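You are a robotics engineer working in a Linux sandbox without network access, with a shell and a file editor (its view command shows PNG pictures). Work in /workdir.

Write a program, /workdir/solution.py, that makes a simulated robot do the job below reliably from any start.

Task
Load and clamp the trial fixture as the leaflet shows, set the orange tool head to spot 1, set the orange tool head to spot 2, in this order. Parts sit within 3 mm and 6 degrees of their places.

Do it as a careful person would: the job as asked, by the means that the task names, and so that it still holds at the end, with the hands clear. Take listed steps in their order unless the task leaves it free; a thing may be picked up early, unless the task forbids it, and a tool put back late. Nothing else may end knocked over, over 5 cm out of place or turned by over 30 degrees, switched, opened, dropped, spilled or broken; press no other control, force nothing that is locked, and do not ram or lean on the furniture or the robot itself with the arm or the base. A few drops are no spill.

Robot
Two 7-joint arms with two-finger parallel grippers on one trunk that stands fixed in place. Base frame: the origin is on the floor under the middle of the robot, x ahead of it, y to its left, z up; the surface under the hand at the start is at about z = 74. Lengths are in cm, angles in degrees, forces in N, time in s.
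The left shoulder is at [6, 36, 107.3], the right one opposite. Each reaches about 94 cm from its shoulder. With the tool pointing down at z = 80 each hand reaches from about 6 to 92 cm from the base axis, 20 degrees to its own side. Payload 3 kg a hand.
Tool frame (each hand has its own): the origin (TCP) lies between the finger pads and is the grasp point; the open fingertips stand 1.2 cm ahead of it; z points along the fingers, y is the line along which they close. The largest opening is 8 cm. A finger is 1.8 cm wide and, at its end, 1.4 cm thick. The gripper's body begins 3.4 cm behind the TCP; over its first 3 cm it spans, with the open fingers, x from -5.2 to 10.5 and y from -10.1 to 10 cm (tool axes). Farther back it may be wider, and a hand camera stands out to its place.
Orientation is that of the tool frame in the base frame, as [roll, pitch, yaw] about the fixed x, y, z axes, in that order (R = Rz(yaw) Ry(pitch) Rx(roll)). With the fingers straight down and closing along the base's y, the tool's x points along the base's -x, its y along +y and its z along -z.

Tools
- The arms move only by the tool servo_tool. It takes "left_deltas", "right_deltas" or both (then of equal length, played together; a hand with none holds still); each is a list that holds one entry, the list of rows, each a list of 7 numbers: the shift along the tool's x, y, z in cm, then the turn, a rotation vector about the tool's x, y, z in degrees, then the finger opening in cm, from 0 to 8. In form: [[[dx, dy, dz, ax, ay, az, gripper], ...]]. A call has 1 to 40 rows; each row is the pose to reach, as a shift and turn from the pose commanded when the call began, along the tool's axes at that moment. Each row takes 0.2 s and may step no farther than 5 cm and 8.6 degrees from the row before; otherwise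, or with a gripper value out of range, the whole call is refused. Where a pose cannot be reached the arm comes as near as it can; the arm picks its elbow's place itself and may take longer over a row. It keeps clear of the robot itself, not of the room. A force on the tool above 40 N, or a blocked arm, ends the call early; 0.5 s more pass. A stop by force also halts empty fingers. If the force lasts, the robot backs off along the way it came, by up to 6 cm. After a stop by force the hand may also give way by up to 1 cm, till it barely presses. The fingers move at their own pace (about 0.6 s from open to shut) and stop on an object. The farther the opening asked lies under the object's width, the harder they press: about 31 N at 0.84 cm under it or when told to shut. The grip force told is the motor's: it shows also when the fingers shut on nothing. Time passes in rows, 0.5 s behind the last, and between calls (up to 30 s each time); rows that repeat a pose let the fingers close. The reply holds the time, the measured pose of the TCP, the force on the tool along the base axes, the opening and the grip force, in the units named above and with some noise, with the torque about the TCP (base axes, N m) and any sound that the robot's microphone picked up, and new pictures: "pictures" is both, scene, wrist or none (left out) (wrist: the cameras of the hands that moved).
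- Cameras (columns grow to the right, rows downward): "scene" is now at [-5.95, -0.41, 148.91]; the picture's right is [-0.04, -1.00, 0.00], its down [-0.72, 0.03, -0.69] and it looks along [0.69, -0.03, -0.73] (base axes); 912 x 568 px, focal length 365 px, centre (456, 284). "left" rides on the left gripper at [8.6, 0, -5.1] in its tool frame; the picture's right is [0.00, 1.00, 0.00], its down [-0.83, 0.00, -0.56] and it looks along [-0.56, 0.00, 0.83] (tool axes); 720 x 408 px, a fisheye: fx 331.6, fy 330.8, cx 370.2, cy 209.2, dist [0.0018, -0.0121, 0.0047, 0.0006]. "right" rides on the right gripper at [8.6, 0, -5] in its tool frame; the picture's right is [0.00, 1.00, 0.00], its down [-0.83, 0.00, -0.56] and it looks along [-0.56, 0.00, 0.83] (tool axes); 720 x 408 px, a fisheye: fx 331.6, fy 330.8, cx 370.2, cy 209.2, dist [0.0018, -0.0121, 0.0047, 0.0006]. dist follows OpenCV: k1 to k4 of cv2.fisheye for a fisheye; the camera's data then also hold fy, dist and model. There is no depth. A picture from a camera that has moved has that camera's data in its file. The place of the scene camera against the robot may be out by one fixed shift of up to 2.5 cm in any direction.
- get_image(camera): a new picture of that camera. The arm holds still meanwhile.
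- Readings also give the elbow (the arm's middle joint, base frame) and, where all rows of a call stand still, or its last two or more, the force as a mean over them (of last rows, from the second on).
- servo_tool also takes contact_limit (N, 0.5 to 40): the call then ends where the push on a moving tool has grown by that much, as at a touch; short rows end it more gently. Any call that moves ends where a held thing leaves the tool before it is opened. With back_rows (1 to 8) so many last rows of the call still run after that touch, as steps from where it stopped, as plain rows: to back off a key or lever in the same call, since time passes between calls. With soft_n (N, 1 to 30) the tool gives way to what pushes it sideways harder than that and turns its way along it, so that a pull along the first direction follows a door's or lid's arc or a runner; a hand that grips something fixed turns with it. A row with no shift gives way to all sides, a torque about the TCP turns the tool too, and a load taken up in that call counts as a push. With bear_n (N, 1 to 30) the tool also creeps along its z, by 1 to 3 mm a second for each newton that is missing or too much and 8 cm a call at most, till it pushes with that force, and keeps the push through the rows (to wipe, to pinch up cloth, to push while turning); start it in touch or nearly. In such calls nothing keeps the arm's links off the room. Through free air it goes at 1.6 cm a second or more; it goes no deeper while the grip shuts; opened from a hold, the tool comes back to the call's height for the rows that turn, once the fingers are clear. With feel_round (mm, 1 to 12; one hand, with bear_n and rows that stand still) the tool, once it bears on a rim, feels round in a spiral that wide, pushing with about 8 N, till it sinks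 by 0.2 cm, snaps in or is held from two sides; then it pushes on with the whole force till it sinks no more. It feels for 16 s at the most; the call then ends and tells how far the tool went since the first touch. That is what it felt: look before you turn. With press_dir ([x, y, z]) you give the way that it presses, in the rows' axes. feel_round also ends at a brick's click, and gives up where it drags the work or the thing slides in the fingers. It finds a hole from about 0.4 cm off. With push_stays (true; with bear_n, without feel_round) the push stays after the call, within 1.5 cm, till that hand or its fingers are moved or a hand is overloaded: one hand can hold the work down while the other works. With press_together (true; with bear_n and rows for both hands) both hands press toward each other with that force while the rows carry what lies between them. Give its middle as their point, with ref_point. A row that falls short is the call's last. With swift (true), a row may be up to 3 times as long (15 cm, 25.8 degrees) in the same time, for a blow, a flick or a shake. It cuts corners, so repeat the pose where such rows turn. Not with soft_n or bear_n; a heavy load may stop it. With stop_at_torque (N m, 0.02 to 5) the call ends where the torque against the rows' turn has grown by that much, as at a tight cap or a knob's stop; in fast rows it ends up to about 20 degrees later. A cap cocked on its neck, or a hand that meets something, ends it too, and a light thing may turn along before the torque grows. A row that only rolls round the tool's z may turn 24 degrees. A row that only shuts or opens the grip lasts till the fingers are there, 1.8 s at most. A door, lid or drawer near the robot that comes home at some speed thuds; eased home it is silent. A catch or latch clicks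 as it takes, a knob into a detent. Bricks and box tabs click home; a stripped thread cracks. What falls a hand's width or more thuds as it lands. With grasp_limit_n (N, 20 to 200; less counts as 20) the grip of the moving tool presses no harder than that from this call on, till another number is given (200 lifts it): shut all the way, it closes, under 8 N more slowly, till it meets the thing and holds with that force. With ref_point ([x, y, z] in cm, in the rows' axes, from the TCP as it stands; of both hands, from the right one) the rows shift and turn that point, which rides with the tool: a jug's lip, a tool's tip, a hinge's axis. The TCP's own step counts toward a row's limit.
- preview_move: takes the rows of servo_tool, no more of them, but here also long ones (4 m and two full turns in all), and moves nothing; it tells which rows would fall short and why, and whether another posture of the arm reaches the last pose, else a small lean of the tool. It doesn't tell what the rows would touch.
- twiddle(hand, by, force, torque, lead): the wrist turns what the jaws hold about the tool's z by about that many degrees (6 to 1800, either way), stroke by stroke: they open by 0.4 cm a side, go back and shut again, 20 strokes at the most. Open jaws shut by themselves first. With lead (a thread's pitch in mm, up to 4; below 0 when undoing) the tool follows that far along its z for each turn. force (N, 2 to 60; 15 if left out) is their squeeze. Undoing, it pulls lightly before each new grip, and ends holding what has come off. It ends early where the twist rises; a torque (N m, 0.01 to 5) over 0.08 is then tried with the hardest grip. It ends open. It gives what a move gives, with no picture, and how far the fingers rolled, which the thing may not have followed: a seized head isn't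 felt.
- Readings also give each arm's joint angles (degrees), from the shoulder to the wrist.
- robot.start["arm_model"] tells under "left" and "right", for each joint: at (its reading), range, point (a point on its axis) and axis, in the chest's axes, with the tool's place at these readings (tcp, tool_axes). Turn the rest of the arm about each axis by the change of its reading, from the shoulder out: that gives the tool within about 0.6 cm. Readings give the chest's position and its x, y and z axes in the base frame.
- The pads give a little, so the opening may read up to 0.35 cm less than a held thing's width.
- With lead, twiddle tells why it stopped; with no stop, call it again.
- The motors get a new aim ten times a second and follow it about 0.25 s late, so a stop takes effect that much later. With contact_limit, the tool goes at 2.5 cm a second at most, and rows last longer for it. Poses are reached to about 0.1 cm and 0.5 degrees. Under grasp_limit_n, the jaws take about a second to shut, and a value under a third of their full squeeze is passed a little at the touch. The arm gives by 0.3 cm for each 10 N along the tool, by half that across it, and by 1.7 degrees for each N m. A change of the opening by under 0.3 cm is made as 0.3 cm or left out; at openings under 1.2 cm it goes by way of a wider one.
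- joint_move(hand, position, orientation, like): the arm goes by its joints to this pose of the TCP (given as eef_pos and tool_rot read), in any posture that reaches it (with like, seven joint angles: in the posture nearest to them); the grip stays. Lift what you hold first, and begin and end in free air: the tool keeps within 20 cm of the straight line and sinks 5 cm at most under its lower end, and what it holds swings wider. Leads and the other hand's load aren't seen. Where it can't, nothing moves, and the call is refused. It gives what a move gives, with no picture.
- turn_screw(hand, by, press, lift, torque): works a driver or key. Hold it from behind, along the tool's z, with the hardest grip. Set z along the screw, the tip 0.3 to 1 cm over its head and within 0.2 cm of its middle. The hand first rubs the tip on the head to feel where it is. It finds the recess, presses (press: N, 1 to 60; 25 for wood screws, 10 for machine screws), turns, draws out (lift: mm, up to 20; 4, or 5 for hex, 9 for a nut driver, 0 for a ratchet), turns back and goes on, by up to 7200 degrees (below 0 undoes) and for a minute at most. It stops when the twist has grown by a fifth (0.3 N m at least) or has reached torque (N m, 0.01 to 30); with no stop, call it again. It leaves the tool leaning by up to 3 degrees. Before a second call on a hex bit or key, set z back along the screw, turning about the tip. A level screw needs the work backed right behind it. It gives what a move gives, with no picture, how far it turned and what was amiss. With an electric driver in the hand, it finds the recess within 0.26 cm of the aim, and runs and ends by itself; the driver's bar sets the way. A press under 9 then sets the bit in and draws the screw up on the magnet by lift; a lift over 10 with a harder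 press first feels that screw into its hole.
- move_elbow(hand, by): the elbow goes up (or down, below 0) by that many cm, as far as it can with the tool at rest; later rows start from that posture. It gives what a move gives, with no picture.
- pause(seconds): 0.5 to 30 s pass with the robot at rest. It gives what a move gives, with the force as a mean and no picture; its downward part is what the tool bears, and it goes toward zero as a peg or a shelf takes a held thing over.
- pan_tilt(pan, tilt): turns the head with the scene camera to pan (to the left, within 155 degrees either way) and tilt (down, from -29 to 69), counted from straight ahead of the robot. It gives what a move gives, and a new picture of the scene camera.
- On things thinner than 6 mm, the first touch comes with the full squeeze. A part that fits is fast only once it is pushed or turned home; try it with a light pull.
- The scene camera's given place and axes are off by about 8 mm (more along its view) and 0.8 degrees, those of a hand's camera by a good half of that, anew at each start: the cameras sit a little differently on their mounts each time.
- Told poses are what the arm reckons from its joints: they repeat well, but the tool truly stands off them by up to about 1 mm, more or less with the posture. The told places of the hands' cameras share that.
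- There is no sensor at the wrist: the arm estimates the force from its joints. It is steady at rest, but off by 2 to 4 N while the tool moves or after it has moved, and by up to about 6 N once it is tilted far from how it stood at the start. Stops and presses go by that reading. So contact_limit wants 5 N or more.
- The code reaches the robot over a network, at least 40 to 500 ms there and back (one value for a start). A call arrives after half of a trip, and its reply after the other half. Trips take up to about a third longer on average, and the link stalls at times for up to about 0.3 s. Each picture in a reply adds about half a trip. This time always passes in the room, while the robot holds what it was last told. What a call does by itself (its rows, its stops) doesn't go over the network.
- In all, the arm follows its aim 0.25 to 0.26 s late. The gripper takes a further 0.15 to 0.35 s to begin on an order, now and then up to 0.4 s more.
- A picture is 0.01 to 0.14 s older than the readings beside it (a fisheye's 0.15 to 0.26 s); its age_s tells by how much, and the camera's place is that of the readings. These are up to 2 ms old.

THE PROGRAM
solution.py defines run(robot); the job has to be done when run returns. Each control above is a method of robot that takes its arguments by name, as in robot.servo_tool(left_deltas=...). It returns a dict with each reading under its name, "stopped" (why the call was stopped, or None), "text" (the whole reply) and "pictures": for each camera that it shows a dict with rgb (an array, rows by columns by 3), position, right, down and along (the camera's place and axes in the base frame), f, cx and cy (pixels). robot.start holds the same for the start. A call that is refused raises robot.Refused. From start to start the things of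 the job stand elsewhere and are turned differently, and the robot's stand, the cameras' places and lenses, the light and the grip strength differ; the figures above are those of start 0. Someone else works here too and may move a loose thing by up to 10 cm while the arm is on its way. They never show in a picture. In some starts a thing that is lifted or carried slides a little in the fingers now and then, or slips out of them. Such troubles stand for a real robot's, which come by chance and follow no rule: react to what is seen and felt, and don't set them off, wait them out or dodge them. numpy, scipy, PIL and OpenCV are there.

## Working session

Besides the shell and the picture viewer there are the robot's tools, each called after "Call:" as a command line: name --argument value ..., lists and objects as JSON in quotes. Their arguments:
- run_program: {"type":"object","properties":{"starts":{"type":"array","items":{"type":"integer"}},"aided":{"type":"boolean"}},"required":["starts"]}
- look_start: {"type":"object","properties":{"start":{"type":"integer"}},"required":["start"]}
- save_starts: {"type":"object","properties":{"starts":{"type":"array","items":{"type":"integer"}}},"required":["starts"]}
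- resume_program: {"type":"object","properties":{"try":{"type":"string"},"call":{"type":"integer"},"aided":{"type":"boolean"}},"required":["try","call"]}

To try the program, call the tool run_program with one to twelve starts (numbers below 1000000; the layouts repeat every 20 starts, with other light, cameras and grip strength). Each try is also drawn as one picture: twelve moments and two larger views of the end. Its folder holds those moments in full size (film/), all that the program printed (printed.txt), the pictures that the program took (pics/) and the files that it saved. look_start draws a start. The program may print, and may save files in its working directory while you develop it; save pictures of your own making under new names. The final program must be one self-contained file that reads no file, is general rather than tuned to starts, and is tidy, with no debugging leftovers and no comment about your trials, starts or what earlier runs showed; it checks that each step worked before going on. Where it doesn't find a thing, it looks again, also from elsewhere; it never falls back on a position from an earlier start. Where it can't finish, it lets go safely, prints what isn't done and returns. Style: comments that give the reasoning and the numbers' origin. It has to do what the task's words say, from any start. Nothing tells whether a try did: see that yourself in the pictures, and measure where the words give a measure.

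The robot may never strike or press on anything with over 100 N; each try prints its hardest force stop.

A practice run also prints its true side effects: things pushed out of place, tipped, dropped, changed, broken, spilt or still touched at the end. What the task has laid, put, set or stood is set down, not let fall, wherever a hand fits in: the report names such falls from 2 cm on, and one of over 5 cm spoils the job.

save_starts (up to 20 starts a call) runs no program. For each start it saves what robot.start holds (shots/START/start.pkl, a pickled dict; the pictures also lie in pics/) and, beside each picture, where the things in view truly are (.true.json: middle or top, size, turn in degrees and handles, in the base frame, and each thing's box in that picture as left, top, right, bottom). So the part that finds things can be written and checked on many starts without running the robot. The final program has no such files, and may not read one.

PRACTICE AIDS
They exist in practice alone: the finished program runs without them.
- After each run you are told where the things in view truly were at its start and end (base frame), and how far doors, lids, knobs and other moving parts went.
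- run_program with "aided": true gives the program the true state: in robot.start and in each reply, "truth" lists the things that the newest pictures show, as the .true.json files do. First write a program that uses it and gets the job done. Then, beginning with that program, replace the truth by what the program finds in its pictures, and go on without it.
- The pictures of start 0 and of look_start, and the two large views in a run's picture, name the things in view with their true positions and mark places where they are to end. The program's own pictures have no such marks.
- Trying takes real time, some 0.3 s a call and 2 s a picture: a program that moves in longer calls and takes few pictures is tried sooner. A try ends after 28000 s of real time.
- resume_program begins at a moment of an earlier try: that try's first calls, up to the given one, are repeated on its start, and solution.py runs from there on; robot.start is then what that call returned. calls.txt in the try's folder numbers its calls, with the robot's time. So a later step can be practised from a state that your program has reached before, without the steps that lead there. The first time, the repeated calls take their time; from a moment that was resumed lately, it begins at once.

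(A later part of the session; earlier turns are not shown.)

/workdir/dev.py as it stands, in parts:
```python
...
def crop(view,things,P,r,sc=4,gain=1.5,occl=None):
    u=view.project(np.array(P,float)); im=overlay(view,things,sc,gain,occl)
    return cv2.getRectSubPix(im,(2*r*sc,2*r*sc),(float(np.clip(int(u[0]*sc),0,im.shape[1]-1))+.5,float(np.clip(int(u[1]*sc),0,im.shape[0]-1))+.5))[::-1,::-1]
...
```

Call:
run_program --starts '[603,605,606,608,609,610,613,614,616,617]'

```text
start 603: the program ran to its end; ended at 603 s after 222 calls; force stops 0; side effects: none; picture: runs/038_start603/film.png
truly, at the start (base frame, cm): locating pin middle [74.2, -16.6, 76.1], turned 144.0 degrees; seat bracket middle [58.4, 52.2, 76.0], turned -112.0 degrees; locating pin middle [48.2, -30.3, 76.1], turned -99.0 degrees; seat bracket middle [46.7, 7.5, 76.0], turned -173.0 degrees; short cross member middle [60.0, -22.2, 74.8], turned 0.0 degrees; black weld nut middle [55.5, -36.8, 77.1], turned -87.0 degrees; black weld nut middle [55.8, -42.8, 77.1], turned -70.0 degrees; black weld nut middle [61.4, -36.5, 77.1], turned -53.0 degrees; black weld nut middle [61.8, -42.4, 77.1], turned -36.0 degrees; orange tool head middle [69.5, 27.5, 84.5], slid to 0.0 (shut 0.0, open 34.5); left toggle clamp middle [53.5, 8.5, 81.8], turned to 85.0 degrees (shut 0.0, open 85.0); right toggle clamp middle [53.5, -4.5, 81.8], turned to 85.0 degrees (shut 0.0, open 85.0); grey parts board middle [61.6, -39.4, 75.3], turned -87.0 degrees
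truly, at the end (base frame, cm): locating pin middle [62.0, -10.8, 77.9], turned -155.0 degrees; seat bracket middle [62.1, 8.4, 80.2], turned -90.0 degrees; locating pin middle [62.0, 14.8, 77.9], turned -39.0 degrees; seat bracket middle [62.1, -4.6, 80.2], turned -90.0 degrees; short cross member middle [62.1, 1.9, 78.8], turned 90.0 degrees; black weld nut middle [62.0, 10.9, 79.0], turned -90.0 degrees; black weld nut middle [62.1, -2.1, 79.0], turned -150.0 degrees; black weld nut middle [62.1, -6.9, 79.0], turned -90.0 degrees; black weld nut middle [62.1, 6.1, 79.0], turned -29.0 degrees; orange tool head middle [69.5, -4.5, 84.5], slid to 32.04 (shut 0.0, open 34.5); grey parts board middle [61.6, -39.4, 75.3], turned -87.0 degrees
truly, parts that move: orange tool head slides from 0 (shut) to 345 (open) mm: 0 at the start, 0 to 320.7 on the way, 320.4 at the end; left toggle clamp turns from 0 (shut) to 85 (open) degrees: 85 at the start, 0.2 to 85 on the way, 0.2 at the end; right toggle clamp turns from 0 (shut) to 85 (open) degrees: 85 at the start, 0 to 85 on the way, 0 at the end
load weld nut 3: stopped in row 15 (right hand): the held thing left the tool; the commanded pose is now the measured one
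The job is done.

start 605: the program ran to its end; ended at 607 s after 206 calls; force stops 0; side effects: none; picture: runs/038_start605/film.png
truly, at the start (base frame, cm): locating pin middle [37.9, -10.1, 76.1], turned -28.0 degrees; seat bracket middle [36.7, 44.3, 76.0], turned 33.0 degrees; locating pin middle [53.1, -29.5, 76.1], turned -155.0 degrees; seat bracket middle [38.7, 57.3, 76.0], turned -131.0 degrees; short cross member middle [48.3, 0.3, 74.8], turned -10.0 degrees; black weld nut middle [46.6, -10.9, 77.1], turned -92.0 degrees; black weld nut middle [46.4, -16.9, 77.1], turned -75.0 degrees; black weld nut middle [52.5, -11.1, 77.1], turned -58.0 degrees; black weld nut middle [52.4, -17.1, 77.1], turned -41.0 degrees; orange tool head middle [59.5, 47.5, 84.5], slid to 0.0 (shut 0.0, open 34.5); left toggle clamp middle [43.5, 28.5, 81.8], turned to 85.0 degrees (shut 0.0, open 85.0); right toggle clamp middle [43.5, 15.5, 81.8], turned to 85.0 degrees (shut 0.0, open 85.0); grey parts board middle [52.5, -14.1, 75.3], turned -92.0 degrees; leaflet middle [90.7, 10.9, 87.3], turned -88.0 degrees
truly, at the end (base frame, cm): locating pin middle [52.0, 34.8, 77.9], turned 138.0 degrees; seat bracket middle [52.0, 15.4, 80.2], turned -90.0 degrees; locating pin middle [52.0, 9.2, 77.9], turned -97.0 degrees; seat bracket middle [52.1, 28.5, 80.2], turned -90.0 degrees; short cross member middle [51.9, 22.0, 78.8], turned 90.0 degrees; black weld nut middle [52.0, 30.9, 79.0], turned -90.0 degrees; black weld nut middle [52.0, 18.0, 79.0], turned 90.0 degrees; black weld nut middle [52.1, 13.1, 79.0], turned 30.0 degrees; black weld nut middle [52.1, 26.1, 79.0], turned -31.0 degrees; orange tool head middle [59.5, 15.5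, 84.5], slid to 31.97 (shut 0.0, open 34.5); left toggle clamp middle [47.1, 28.5, 83.3], turned to 0.0 degrees (shut 0.0, open 85.0)
truly, parts that move: orange tool head slides from 0 (shut) to 345 (open) mm: 0 at the start, 0 to 319.7 on the way, 319.7 at the end; left toggle clamp turns from 0 (shut) to 85 (open) degrees: 85 at the start, 0 to 85 on the way, 0 at the end; right toggle clamp turns from 0 (shut) to 85 (open) degrees: 85 at the start, -0 to 85 on the way, 0 at the end
The job is done.

start 606: the program ran to its end; ended at 594 s after 235 calls; force stops 0; side effects: none; picture: runs/038_start606/film.png
truly, at the start (base frame, cm): locating pin middle [58.2, 5.2, 76.1], turned 151.0 degrees; seat bracket middle [52.7, 46.6, 76.0], turned -11.0 degrees; locating pin middle [51.1, 0.1, 76.1], turned 179.0 degrees; seat bracket middle [53.3, 26.8, 76.0], turned 14.0 degrees; short cross member middle [68.0, -5.7, 74.8], turned 0.0 degrees; black weld nut middle [71.5, -21.7, 77.1], turned -78.0 degrees; black weld nut middle [72.7, -27.6, 77.1], turned -61.0 degrees; black weld nut middle [77.4, -20.5, 77.1], turned -44.0 degrees; black weld nut middle [78.6, -26.4, 77.1], turned -27.0 degrees; orange tool head middle [74.5, 42.5, 84.5], slid to 0.0 (shut 0.0, open 34.5); left toggle clamp middle [58.5, 23.5, 81.8], turned to 85.0 degrees (shut 0.0, open 85.0); right toggle clamp middle [58.5, 10.5, 81.8], turned to 85.0 degrees (shut 0.0, open 85.0); grey parts board middle [78.0, -23.4, 75.3], turned -78.0 degrees
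truly, at the end (base frame, cm): locating pin middle [67.0, 4.2, 77.9], turned 150.0 degrees; seat bracket middle [67.0, 23.4, 80.2], turned -90.0 degrees; locating pin middle [67.0, 29.8, 77.9], turned -32.0 degrees; seat bracket middle [67.1, 10.5, 80.2], turned -90.0 degrees; short cross member middle [66.9, 17.0, 78.8], turned 90.0 degrees; black weld nut middle [67.1, 25.9, 79.0], turned 30.0 degrees; black weld nut middle [67.1, 21.1, 79.0], turned -31.0 degrees; black weld nut middle [67.1, 8.1, 79.0], turned -90.0 degrees; black weld nut middle [67.1, 12.9, 79.0], turned -30.0 degrees; orange tool head middle [74.5, 10.5, 84.5], slid to 32.02 (shut 0.0, open 34.5)
truly, parts that move: orange tool head slides from 0 (shut) to 345 (open) mm: 0 at the start, 0 to 320.9 on the way, 320.2 at the end; left toggle clamp turns from 0 (shut) to 85 (open) degrees: 85 at the start, -0 to 85 on the way, 0 at the end; right toggle clamp turns from 0 (shut) to 85 (open) degrees: 85 at the start, -0 to 85 on the way, 0 at the end
The job is done.

start 608: the program ran to its end; ended at 611 s after 218 calls; force stops 0; side effects: none; picture: runs/038_start608/film.png
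truly, at the start (base frame, cm): locating pin middle [45.7, 5.2, 76.1], turned -61.0 degrees; seat bracket middle [53.7, 49.1, 76.0], turned -26.0 degrees; locating pin middle [46.9, -37.3, 76.1], turned -22.0 degrees; seat bracket middle [45.8, 29.4, 76.0], turned -74.0 degrees; short cross member middle [64.4, -9.7, 74.8], turned -173.0 degrees; black weld nut middle [55.1, -22.6, 77.1], turned -91.0 degrees; black weld nut middle [55.0, -28.6, 77.1], turned -74.0 degrees; black weld nut middle [61.1, -22.7, 77.1], turned -57.0 degrees; black weld nut middle [61.0, -28.7, 77.1], turned -40.0 degrees; orange tool head middle [69.5, 37.5, 84.5], slid to 0.0 (shut 0.0, open 34.5); left toggle clamp middle [53.5, 18.5, 81.8], turned to 85.0 degrees (shut 0.0, open 85.0); right toggle clamp middle [53.5, 5.5, 81.8], turned to 85.0 degrees (shut 0.0, open 85.0); grey parts board middle [61.1, -25.7, 75.3], turned -91.0 degrees
truly, at the end (base frame, cm): locating pin middle [62.0, 24.8, 77.9], turned 147.0 degrees; seat bracket middle [62.0, 18.5, 80.2], turned -90.0 degrees; locating pin middle [62.0, -0.8, 77.9], turned 36.0 degrees; seat bracket middle [62.0, 5.6, 80.2], turned -90.0 degrees; short cross member middle [62.0, 11.9, 78.8], turned -90.0 degrees; black weld nut middle [61.9, 20.9, 79.0], turned -90.0 degrees; black weld nut middle [62.0, 7.9, 79.0], turned -90.0 degrees; black weld nut middle [62.0, 3.0, 79.0], turned -90.0 degrees; black weld nut middle [62.1, 16.1, 79.0], turned -30.0 degrees; orange tool head middle [69.5, 5.4, 84.5], slid to 32.05 (shut 0.0, open 34.5)
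truly, parts that move: orange tool head slides from 0 (shut) to 345 (open) mm: 0 at the start, 0 to 320.5 on the way, 320.5 at the end; left toggle clamp turns from 0 (shut) to 85 (open) degrees: 85 at the start, 0.3 to 85 on the way, 0.3 at the end; right toggle clamp turns from 0 (shut) to 85 (open) degrees: 85 at the start, 0 to 85 on the way, 0 at the end
The job is done.

start 609: the program ran to its end; ended at 593 s after 213 calls; force stops 0; side effects: none; picture: runs/038_start609/film.png
truly, at the start (base frame, cm): locating pin middle [74.5, -21.4, 76.1], turned 19.0 degrees; seat bracket middle [47.5, 45.5, 76.0], turned -137.0 degrees; locating pin middle [62.5, -10.3, 76.1], turned 117.0 degrees; seat bracket middle [46.8, 19.3, 76.0], turned 46.0 degrees; short cross member middle [46.2, -5.5, 74.8], turned -84.0 degrees; black weld nut middle [51.6, -25.6, 77.1], turned -100.0 degrees; black weld nut middle [50.5, -31.5, 77.1], turned -83.0 degrees; black weld nut middle [57.5, -26.6, 77.1], turned -66.0 degrees; black weld nut middle [56.5, -32.5, 77.1], turned -49.0 degrees; orange tool head middle [69.5, 32.5, 84.5], slid to 0.0 (shut 0.0, open 34.5); left toggle clamp middle [53.5, 13.5, 81.8], turned to 85.0 degrees (shut 0.0, open 85.0); grey parts board middle [57.0, -29.5, 75.3], turned -100.0 degrees; right toggle clamp middle [53.5, 0.5, 81.8], turned to 85.0 degrees (shut 0.0, open 85.0); leaflet middle [89.1, -1.0, 87.3], turned -90.0 degrees
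truly, at the end (base frame, cm): locating pin middle [62.0, -5.8, 77.9], turned 79.0 degrees; seat bracket middle [62.1, 13.6, 80.2], turned -90.0 degrees; locating pin middle [62.0, 19.8, 77.9], turned 89.0 degrees; seat bracket middle [62.0, 0.4, 80.2], turned -90.0 degrees; short cross member middle [62.0, 7.0, 78.8], turned -90.0 degrees; black weld nut middle [61.9, 15.9, 79.0], turned -90.0 degrees; black weld nut middle [62.0, 3.0, 79.0], turned -90.0 degrees; black weld nut middle [62.0, -1.9, 79.0], turned -90.0 degrees; black weld nut middle [62.0, 11.1, 79.0], turned -31.0 degrees; orange tool head middle [69.5, 0.5, 84.5], slid to 31.97 (shut 0.0, open 34.5); grey parts board middle [57.0, -29.5, 75.3], turned -100.0 degrees
truly, parts that move: orange tool head slides from 0 (shut) to 345 (open) mm: 0 at the start, 0 to 319.9 on the way, 319.7 at the end; left toggle clamp turns from 0 (shut) to 85 (open) degrees: 85 at the start, -0 to 85 on the way, -0 at the end; right toggle clamp turns from 0 (shut) to 85 (open) degrees: 85 at the start, -0 to 85 on the way, -0 at the end
The job is done.

start 610: the program ran to its end; ended at 588 s after 225 calls; force stops 0; side effects: none; picture: runs/038_start610/film.png
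truly, at the start (base frame, cm): locating pin middle [46.3, -13.1, 76.1], turned 65.0 degrees; seat bracket middle [46.9, 26.3, 76.0], turned -149.0 degrees; locating pin middle [76.7, -31.5, 76.1], turned 78.0 degrees; seat bracket middle [46.1, 15.1, 76.0], turned 33.0 degrees; short cross member middle [65.6, -16.1, 74.8], turned 14.0 degrees; black weld nut middle [54.5, -32.3, 77.1], turned -80.0 degrees; black weld nut middle [55.6, -38.2, 77.1], turned -63.0 degrees; black weld nut middle [60.4, -31.2, 77.1], turned -46.0 degrees; black weld nut middle [61.5, -37.1, 77.1], turned -29.0 degrees; orange tool head middle [69.5, 32.5, 84.5], slid to 0.0 (shut 0.0, open 34.5); left toggle clamp middle [53.5, 13.5, 81.8], turned to 85.0 degrees (shut 0.0, open 85.0); right toggle clamp middle [53.5, 0.5, 81.8], turned to 85.0 degrees (shut 0.0, open 85.0); grey parts board middle [61.0, -34.2, 75.3], turned -80.0 degrees
truly, at the end (base frame, cm): locating pin middle [62.0, 19.8, 77.9], turned 20.0 degrees; seat bracket middle [62.1, 0.5, 80.2], turned -90.0 degrees; locating pin middle [62.0, -5.8, 77.9], turned 138.0 degrees; seat bracket middle [62.0, 13.6, 80.2], turned -90.0 degrees; short cross member middle [62.0, 7.0, 78.8], turned 90.0 degrees; black weld nut middle [62.0, 15.9, 79.0], turned -90.0 degrees; black weld nut middle [62.0, 2.9, 79.0], turned -90.0 degrees; black weld nut middle [62.0, -1.9, 79.0], turned -90.0 degrees; black weld nut middle [62.0, 11.1, 79.0], turned -30.0 degrees; orange tool head middle [69.5, 0.5, 84.5], slid to 32.03 (shut 0.0, open 34.5); grey parts board middle [61.0, -34.2, 75.3], turned -80.0 degrees
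truly, parts that move: orange tool head slides from 0 (shut) to 345 (open) mm: 0 at the start, 0 to 320.3 on the way, 320.3 at the end; left toggle clamp turns from 0 (shut) to 85 (open) degrees: 85 at the start, -0 to 85 on the way, 0 at the end; right toggle clamp turns from 0 (shut) to 85 (open) degrees: 85 at the start, -0 to 85 on the way, -0 at the end
The job is done.

start 613: the program ran to its end; ended at 652 s after 219 calls; force stops 0; side effects: none; picture: runs/038_start613/film.png
truly, at the start (base frame, cm): locating pin middle [75.6, -16.2, 76.1], turned -58.0 degrees; seat bracket middle [60.1, 58.3, 76.0], turned 46.0 degrees; locating pin middle [45.4, -6.7, 76.1], turned -160.0 degrees; seat bracket middle [41.8, 23.0, 76.0], turned -129.0 degrees; short cross member middle [64.2, -4.4, 74.8], turned -168.0 degrees; black weld nut middle [50.2, -17.3, 77.1], turned -85.0 degrees; black weld nut middle [50.8, -23.3, 77.1], turned -68.0 degrees; black weld nut middle [56.2, -16.8, 77.1], turned -51.0 degrees; black weld nut middle [56.7, -22.7, 77.1], turned -34.0 degrees; orange tool head middle [64.5, 42.5, 84.5], slid to 0.0 (shut 0.0, open 34.5); left toggle clamp middle [48.5, 23.5, 81.8], turned to 85.0 degrees (shut 0.0, open 85.0); grey parts board middle [56.5, -19.8, 75.3], turned -85.0 degrees; right toggle clamp middle [48.5, 10.5, 81.8], turned to 85.0 degrees (shut 0.0, open 85.0)
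truly, at the end (base frame, cm): locating pin middle [57.0, 4.2, 77.9], turned -12.0 degrees; seat bracket middle [57.0, 23.5, 80.2], turned -90.0 degrees; locating pin middle [57.0, 29.8, 77.9], turned 156.0 degrees; seat bracket middle [57.1, 10.5, 80.2], turned -90.0 degrees; short cross member middle [57.0, 16.9, 78.8], turned -90.0 degrees; black weld nut middle [57.1, 25.9, 79.0], turned -90.0 degrees; black weld nut middle [57.0, 21.0, 79.0], turned 90.0 degrees; black weld nut middle [57.0, 8.1, 79.0], turned -90.0 degrees; black weld nut middle [57.0, 12.9, 79.0], turned -30.0 degrees; orange tool head middle [64.5, 10.5, 84.5], slid to 32.02 (shut 0.0, open 34.5); left toggle clamp middle [52.1, 23.5, 83.3], turned to 0.0 degrees (shut 0.0, open 85.0)
truly, parts that move: orange tool head slides from 0 (shut) to 345 (open) mm: 0 at the start, 0 to 320.2 on the way, 320.2 at the end; left toggle clamp turns from 0 (shut) to 85 (open) degrees: 85 at the start, -0 to 85 on the way, 0 at the end; right toggle clamp turns from 0 (shut) to 85 (open) degrees: 85 at the start, -0 to 85 on the way, 0 at the end
The job is done.

start 614: the program ran to its end; ended at 599 s after 235 calls; force stops 0; side effects: none; picture: runs/038_start614/film.png
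truly, at the start (base frame, cm): locating pin middle [69.4, -43.8, 76.1], turned 160.0 degrees; seat bracket middle [58.7, 47.0, 76.0], turned 116.0 degrees; locating pin middle [84.9, -26.3, 76.1], turned -134.0 degrees; seat bracket middle [51.2, 10.8, 76.0], turned -18.0 degrees; short cross member middle [73.0, -18.1, 74.8], turned -174.0 degrees; black weld nut middle [59.0, -27.5, 77.1], turned -90.0 degrees; black weld nut middle [59.0, -33.5, 77.1], turned -73.0 degrees; black weld nut middle [65.0, -27.5, 77.1], turned -56.0 degrees; black weld nut middle [65.0, -33.5, 77.1], turned -39.0 degrees; orange tool head middle [74.5, 32.5, 84.5], slid to 0.0 (shut 0.0, open 34.5); left toggle clamp middle [58.5, 13.5, 81.8], turned to 85.0 degrees (shut 0.0, open 85.0); right toggle clamp middle [58.5, 0.5, 81.8], turned to 85.0 degrees (shut 0.0, open 85.0); grey parts board middle [65.0, -30.5, 75.3], turned -90.0 degrees
truly, at the end (base frame, cm): locating pin middle [67.0, 19.8, 77.9], turned -19.0 degrees; seat bracket middle [67.0, 13.5, 80.2], turned -90.0 degrees; locating pin middle [67.0, -5.8, 77.9], turned -164.0 degrees; seat bracket middle [67.0, 0.5, 80.2], turned -90.0 degrees; short cross member middle [67.1, 7.0, 78.8], turned -90.0 degrees; black weld nut middle [67.0, 15.9, 79.0], turned 90.0 degrees; black weld nut middle [67.1, 2.9, 79.0], turned -90.0 degrees; black weld nut middle [67.0, -1.9, 79.0], turned -90.0 degrees; black weld nut middle [67.1, 11.1, 79.0], turned -30.0 degrees; orange tool head middle [74.5, 0.5, 84.5], slid to 32.04 (shut 0.0, open 34.5)
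truly, parts that move: orange tool head slides from 0 (shut) to 345 (open) mm: 0 at the start, 0 to 320.4 on the way, 320.4 at the end; left toggle clamp turns from 0 (shut) to 85 (open) degrees: 85 at the start, 0 to 85 on the way, 0 at the end; right toggle clamp turns from 0 (shut) to 85 (open) degrees: 85 at the start, 0.2 to 85 on the way, 0.2 at the end
The job is done.

start 616: the program ran to its end; ended at 671 s after 224 calls; force stops 0; side effects: none; picture: runs/038_start616/film.png
truly, at the start (base frame, cm): locating pin middle [54.5, -44.0, 76.1], turned 109.0 degrees; seat bracket middle [48.2, 33.1, 76.0], turned 44.0 degrees; locating pin middle [81.4, -23.6, 76.1], turned -139.0 degrees; seat bracket middle [44.4, 14.3, 76.0], turned -92.0 degrees; short cross member middle [61.7, -18.3, 74.8], turned -6.0 degrees; black weld nut middle [54.0, -27.5, 77.1], turned -90.0 degrees; black weld nut middle [54.0, -33.5, 77.1], turned -73.0 degrees; black weld nut middle [60.0, -27.5, 77.1], turned -56.0 degrees; black weld nut middle [60.0, -33.5, 77.1], turned -39.0 degrees; orange tool head middle [69.5, 32.5, 84.5], slid to 0.0 (shut 0.0, open 34.5); left toggle clamp middle [53.5, 13.5, 81.8], turned to 85.0 degrees (shut 0.0, open 85.0); grey parts board middle [60.0, -30.5, 75.3], turned -90.0 degrees; right toggle clamp middle [53.5, 0.5, 81.8], turned to 85.0 degrees (shut 0.0, open 85.0)
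truly, at the end (base frame, cm): locating pin middle [62.0, 19.8, 77.9], turned -68.0 degrees; seat bracket middle [62.1, 13.4, 80.2], turned -90.0 degrees; locating pin middle [62.0, -5.8, 77.9], turned -78.0 degrees; seat bracket middle [62.1, 0.5, 80.2], turned -90.0 degrees; short cross member middle [62.0, 7.0, 78.8], turned 90.0 degrees; black weld nut middle [62.0, 16.0, 79.0], turned -90.0 degrees; black weld nut middle [62.0, 3.0, 79.0], turned -90.0 degrees; black weld nut middle [62.1, -1.9, 79.0], turned -90.0 degrees; black weld nut middle [62.1, 11.1, 79.0], turned -30.0 degrees; orange tool head middle [69.5, 0.5, 84.5], slid to 32.04 (shut 0.0, open 34.5); grey parts board middle [60.0, -30.5, 75.3], turned -90.0 degrees
truly, parts that move: orange tool head slides from 0 (shut) to 345 (open) mm: 0 at the start, 0 to 320.5 on the way, 320.4 at the end; left toggle clamp turns from 0 (shut) to 85 (open) degrees: 85 at the start, 0.1 to 85 on the way, 0.1 at the end; right toggle clamp turns from 0 (shut) to 85 (open) degrees: 85 at the start, -0 to 85 on the way, 0 at the end
load seat bracket 1: the seat bracket is no longer where it was
The job is done.

start 617: the program ran to its end; ended at 633 s after 215 calls; force stops 0; side effects: none; picture: runs/038_start617/film.png
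truly, at the start (base frame, cm): locating pin middle [44.0, -28.5, 76.1], turned -46.0 degrees; seat bracket middle [47.0, 34.2, 76.0], turned -157.0 degrees; locating pin middle [80.6, -18.5, 76.1], turned -145.0 degrees; seat bracket middle [60.1, 51.4, 76.0], turned -85.0 degrees; short cross member middle [68.1, -8.7, 74.8], turned -175.0 degrees; black weld nut middle [54.0, -22.5, 77.1], turned -90.0 degrees; black weld nut middle [54.0, -28.5, 77.1], turned -73.0 degrees; black weld nut middle [60.0, -22.5, 77.1], turned -56.0 degrees; black weld nut middle [60.0, -28.5, 77.1], turned -39.0 degrees; orange tool head middle [69.5, 37.5, 84.5], slid to 0.0 (shut 0.0, open 34.5); left toggle clamp middle [53.5, 18.5, 81.8], turned to 85.0 degrees (shut 0.0, open 85.0); right toggle clamp middle [53.5, 5.5, 81.8], turned to 85.0 degrees (shut 0.0, open 85.0); grey parts board middle [60.0, -25.5, 75.3], turned -90.0 degrees
truly, at the end (base frame, cm): locating pin middle [62.0, 24.8, 77.9], turned -78.0 degrees; seat bracket middle [62.1, 5.5, 80.2], turned -90.0 degrees; locating pin middle [62.0, -0.8, 77.9], turned -101.0 degrees; seat bracket middle [62.1, 18.5, 80.2], turned -90.0 degrees; short cross member middle [62.0, 11.9, 78.8], turned -90.0 degrees; black weld nut middle [62.0, 20.8, 79.0], turned -91.0 degrees; black weld nut middle [62.0, 7.9, 79.0], turned -90.0 degrees; black weld nut middle [62.0, 3.1, 79.0], turned -90.0 degrees; black weld nut middle [62.0, 16.1, 79.0], turned -30.0 degrees; orange tool head middle [69.5, 5.5, 84.5], slid to 31.99 (shut 0.0, open 34.5)
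truly, parts that move: orange tool head slides from 0 (shut) to 345 (open) mm: 0 at the start, 0 to 319.9 on the way, 319.9 at the end; left toggle clamp turns from 0 (shut) to 85 (open) degrees: 85 at the start, -0 to 85 on the way, 0 at the end; right toggle clamp turns from 0 (shut) to 85 (open) degrees: 85 at the start, -0 to 85 on the way, -0 at the end
The job is done.
```

View /workdir/runs/038_start603/film.png

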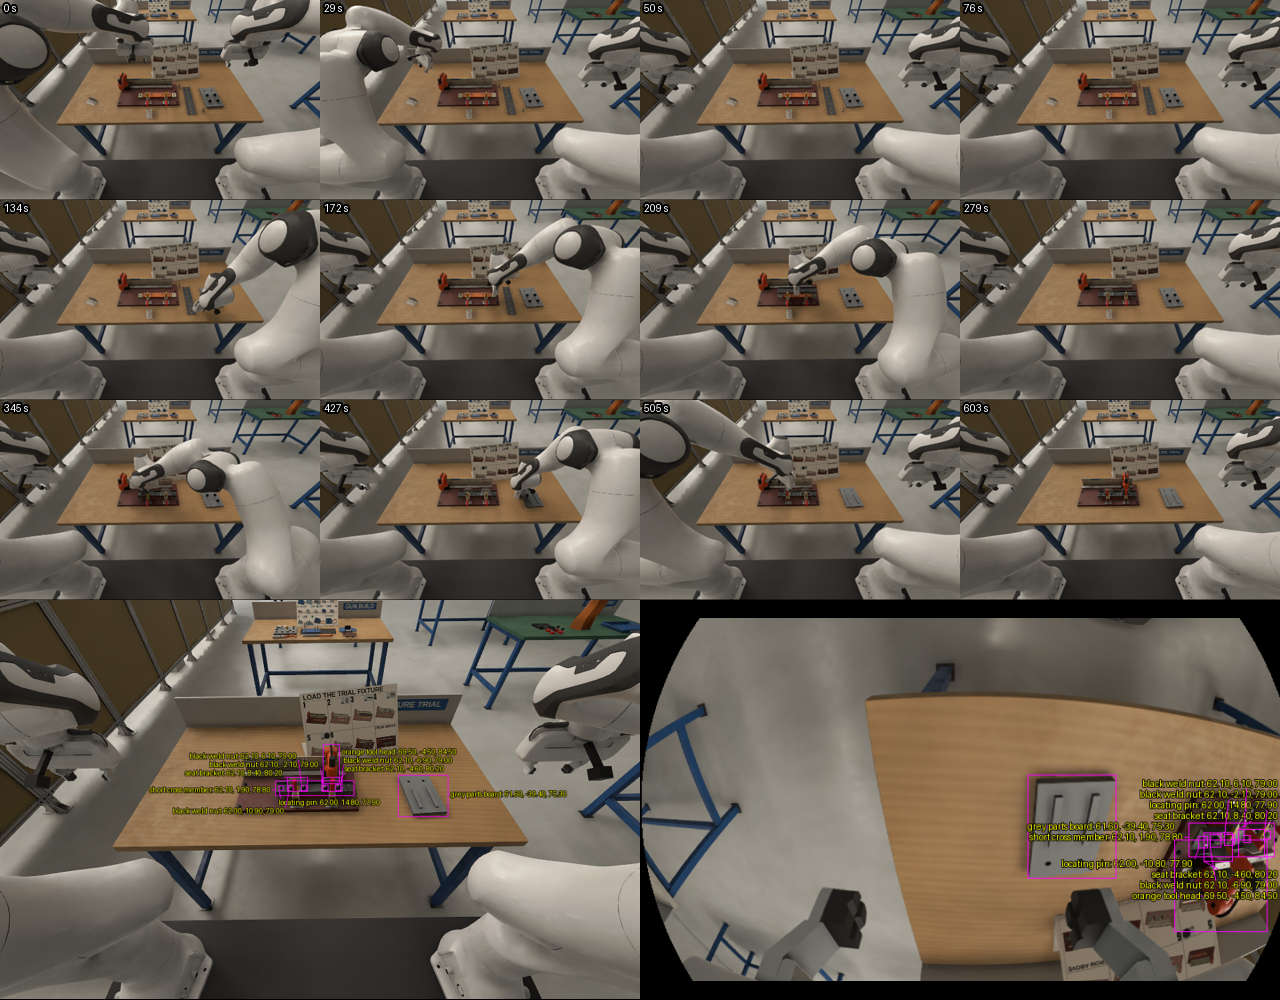

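View /workdir/runs/038_start616/film.png

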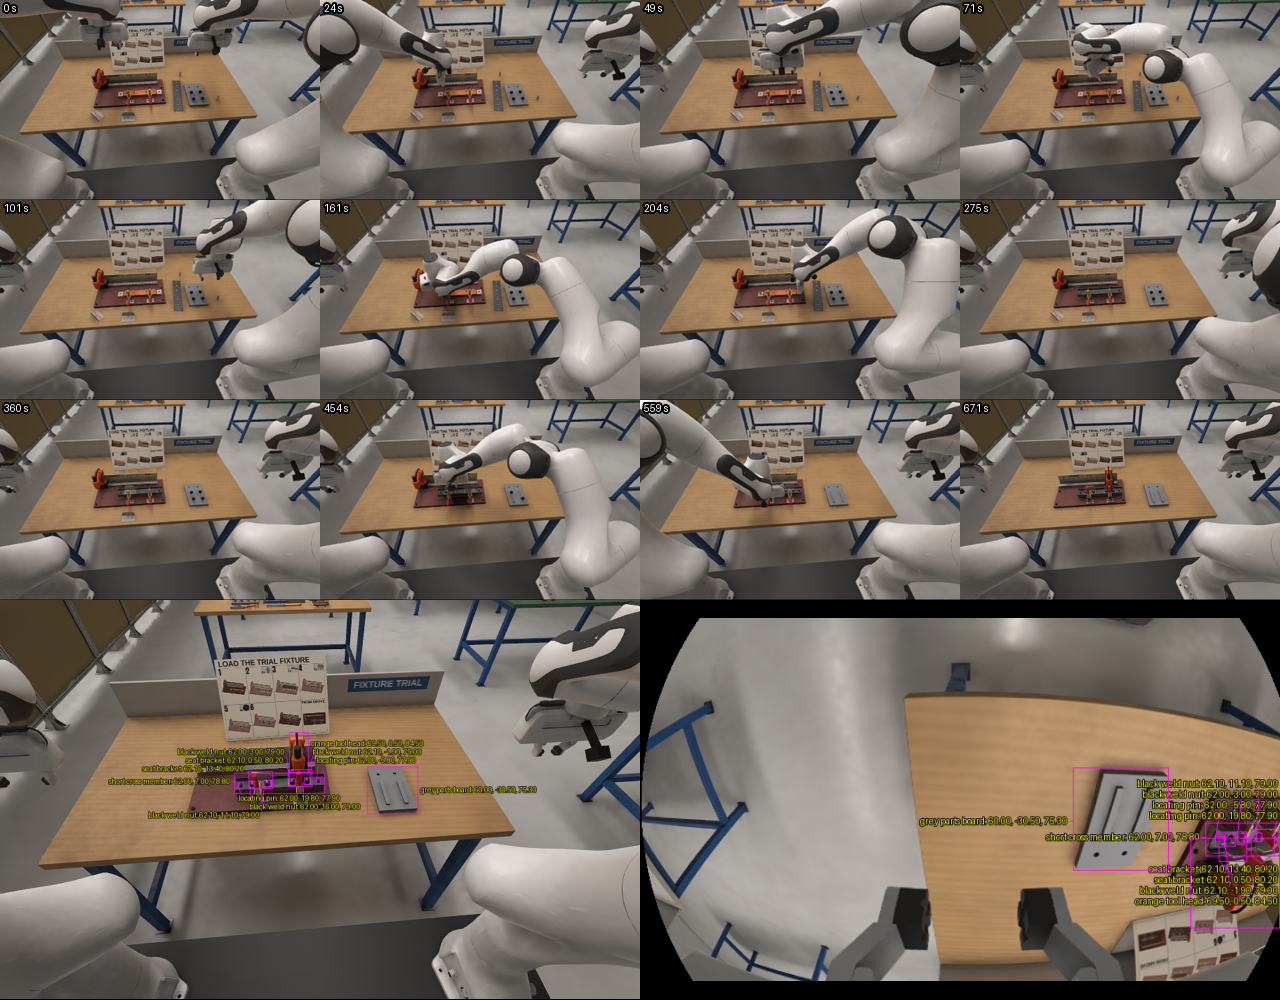

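```bash
cd /workdir && cmp solution.py final_c.py && echo same && ls runs/038_start603 && tail -n 22 runs/038_start603/calls.txt | cut -c1-220 && ls runs/038_start603/pics | tail -n 12
```

```text
same
calls.txt
film
film.png
pics
printed.txt
solution.py
201 536.5 s servo_tool
202 540.7 s servo_tool
203 544.4 s servo_tool
204 546.9 s servo_tool
205 548.5 s servo_tool
206 553.8 s servo_tool
207 555.5 s servo_tool
208 557.3 s servo_tool
209 561.2 s servo_tool
210 565.7 s servo_tool
211 566.6 s servo_tool
212 570.9 s servo_tool
213 576.3 s servo_tool
214 579.0 s servo_tool
215 580.6 s servo_tool
216 584.5 s servo_tool
217 586.1 s servo_tool
218 588.0 s servo_tool
219 592.5 s servo_tool
220 597.5 s servo_tool
221 598.3 s servo_tool
222 603.2 s servo_tool
210_right.json
210_right.png
215_right.json
215_right.png
228_left.json
228_left.png
239_right.json
239_right.png
250_left.json
250_left.png
261_left.json
261_left.png
```

```bash
cd /workdir && for s in 603 605 606 608 609 610 613 614 616 617; do echo $s $(ls runs/038_start$s/pics/*.png | wc -l) $(ls runs/038_start$s/pics | grep png | tail -n 4); done
python - <<'E'
import glob
from PIL import Image, ImageDraw
S=[603,605,606,608,609,610,613,614,616,617]
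W=Image.new('RGB',(4*400,5*227))
for i,s in enumerate(S):
    for j,f in enumerate(sorted(glob.glob(f'runs/038_start{s}/pics/*.png'))[-2:]):
        im=Image.open(f).convert('RGB').rotate(180).crop((110,30,610,314)).resize((400,227)).point(lambda v:min(255,int(v*1.4)))
        ImageDraw.Draw(im).text((4,4),f'{s} {f.split("/")[-1]}',fill=(255,255,0))
        k=2*i+j; W.paste(im,(k%4*400,k//4*227))
W.save('pics/spots_038.png')
E
```

```text
603 61 228_left.png 239_right.png 250_left.png 261_left.png
605 57 219_left.png 228_left.png 236_left.png 245_left.png
606 61 245_left.png 257_left.png 266_left.png 274_left.png
608 60 229_left.png 239_left.png 249_left.png 258_left.png
609 59 221_left.png 233_left.png 243_left.png 252_left.png
610 61 235_left.png 243_left.png 253_left.png 262_left.png
613 58 229_left.png 239_left.png 249_left.png 260_left.png
614 61 241_left.png 252_left.png 263_left.png 271_left.png
616 62 234_left.png 246_left.png 256_left.png 265_left.png
617 59 228_left.png 238_left.png 247_left.png 256_left.png
```

View /workdir/pics/spots_038.png

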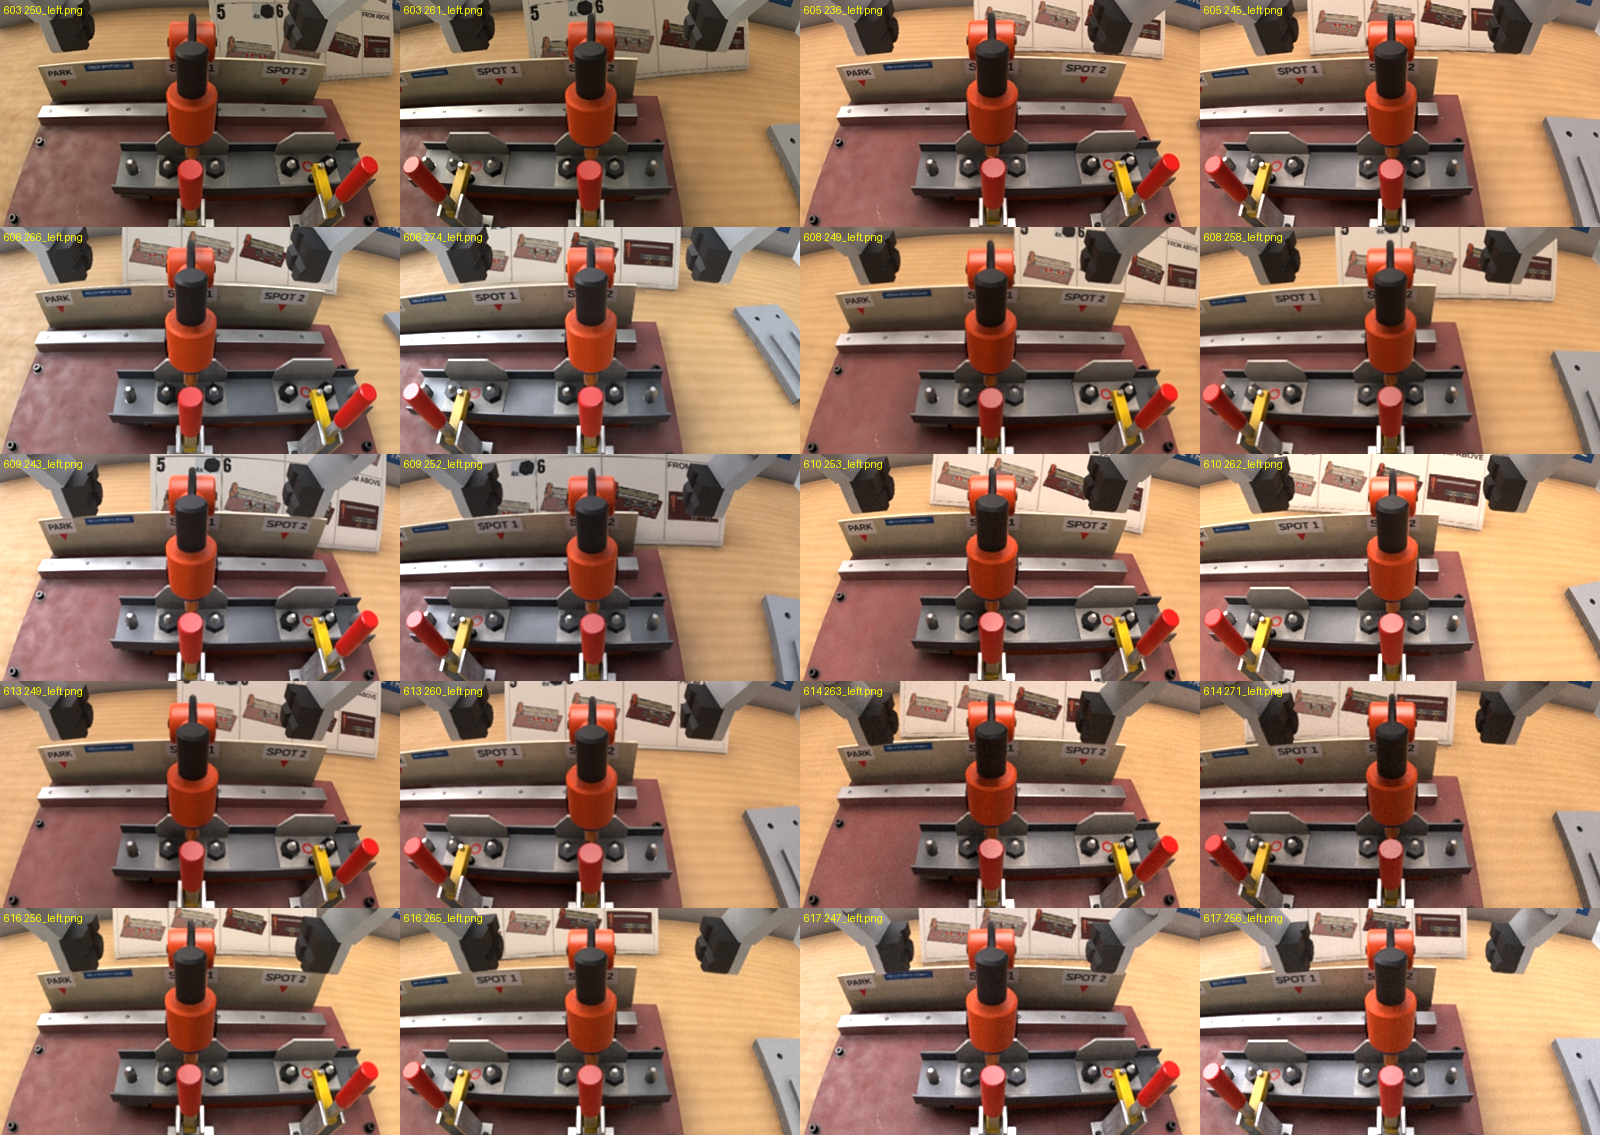

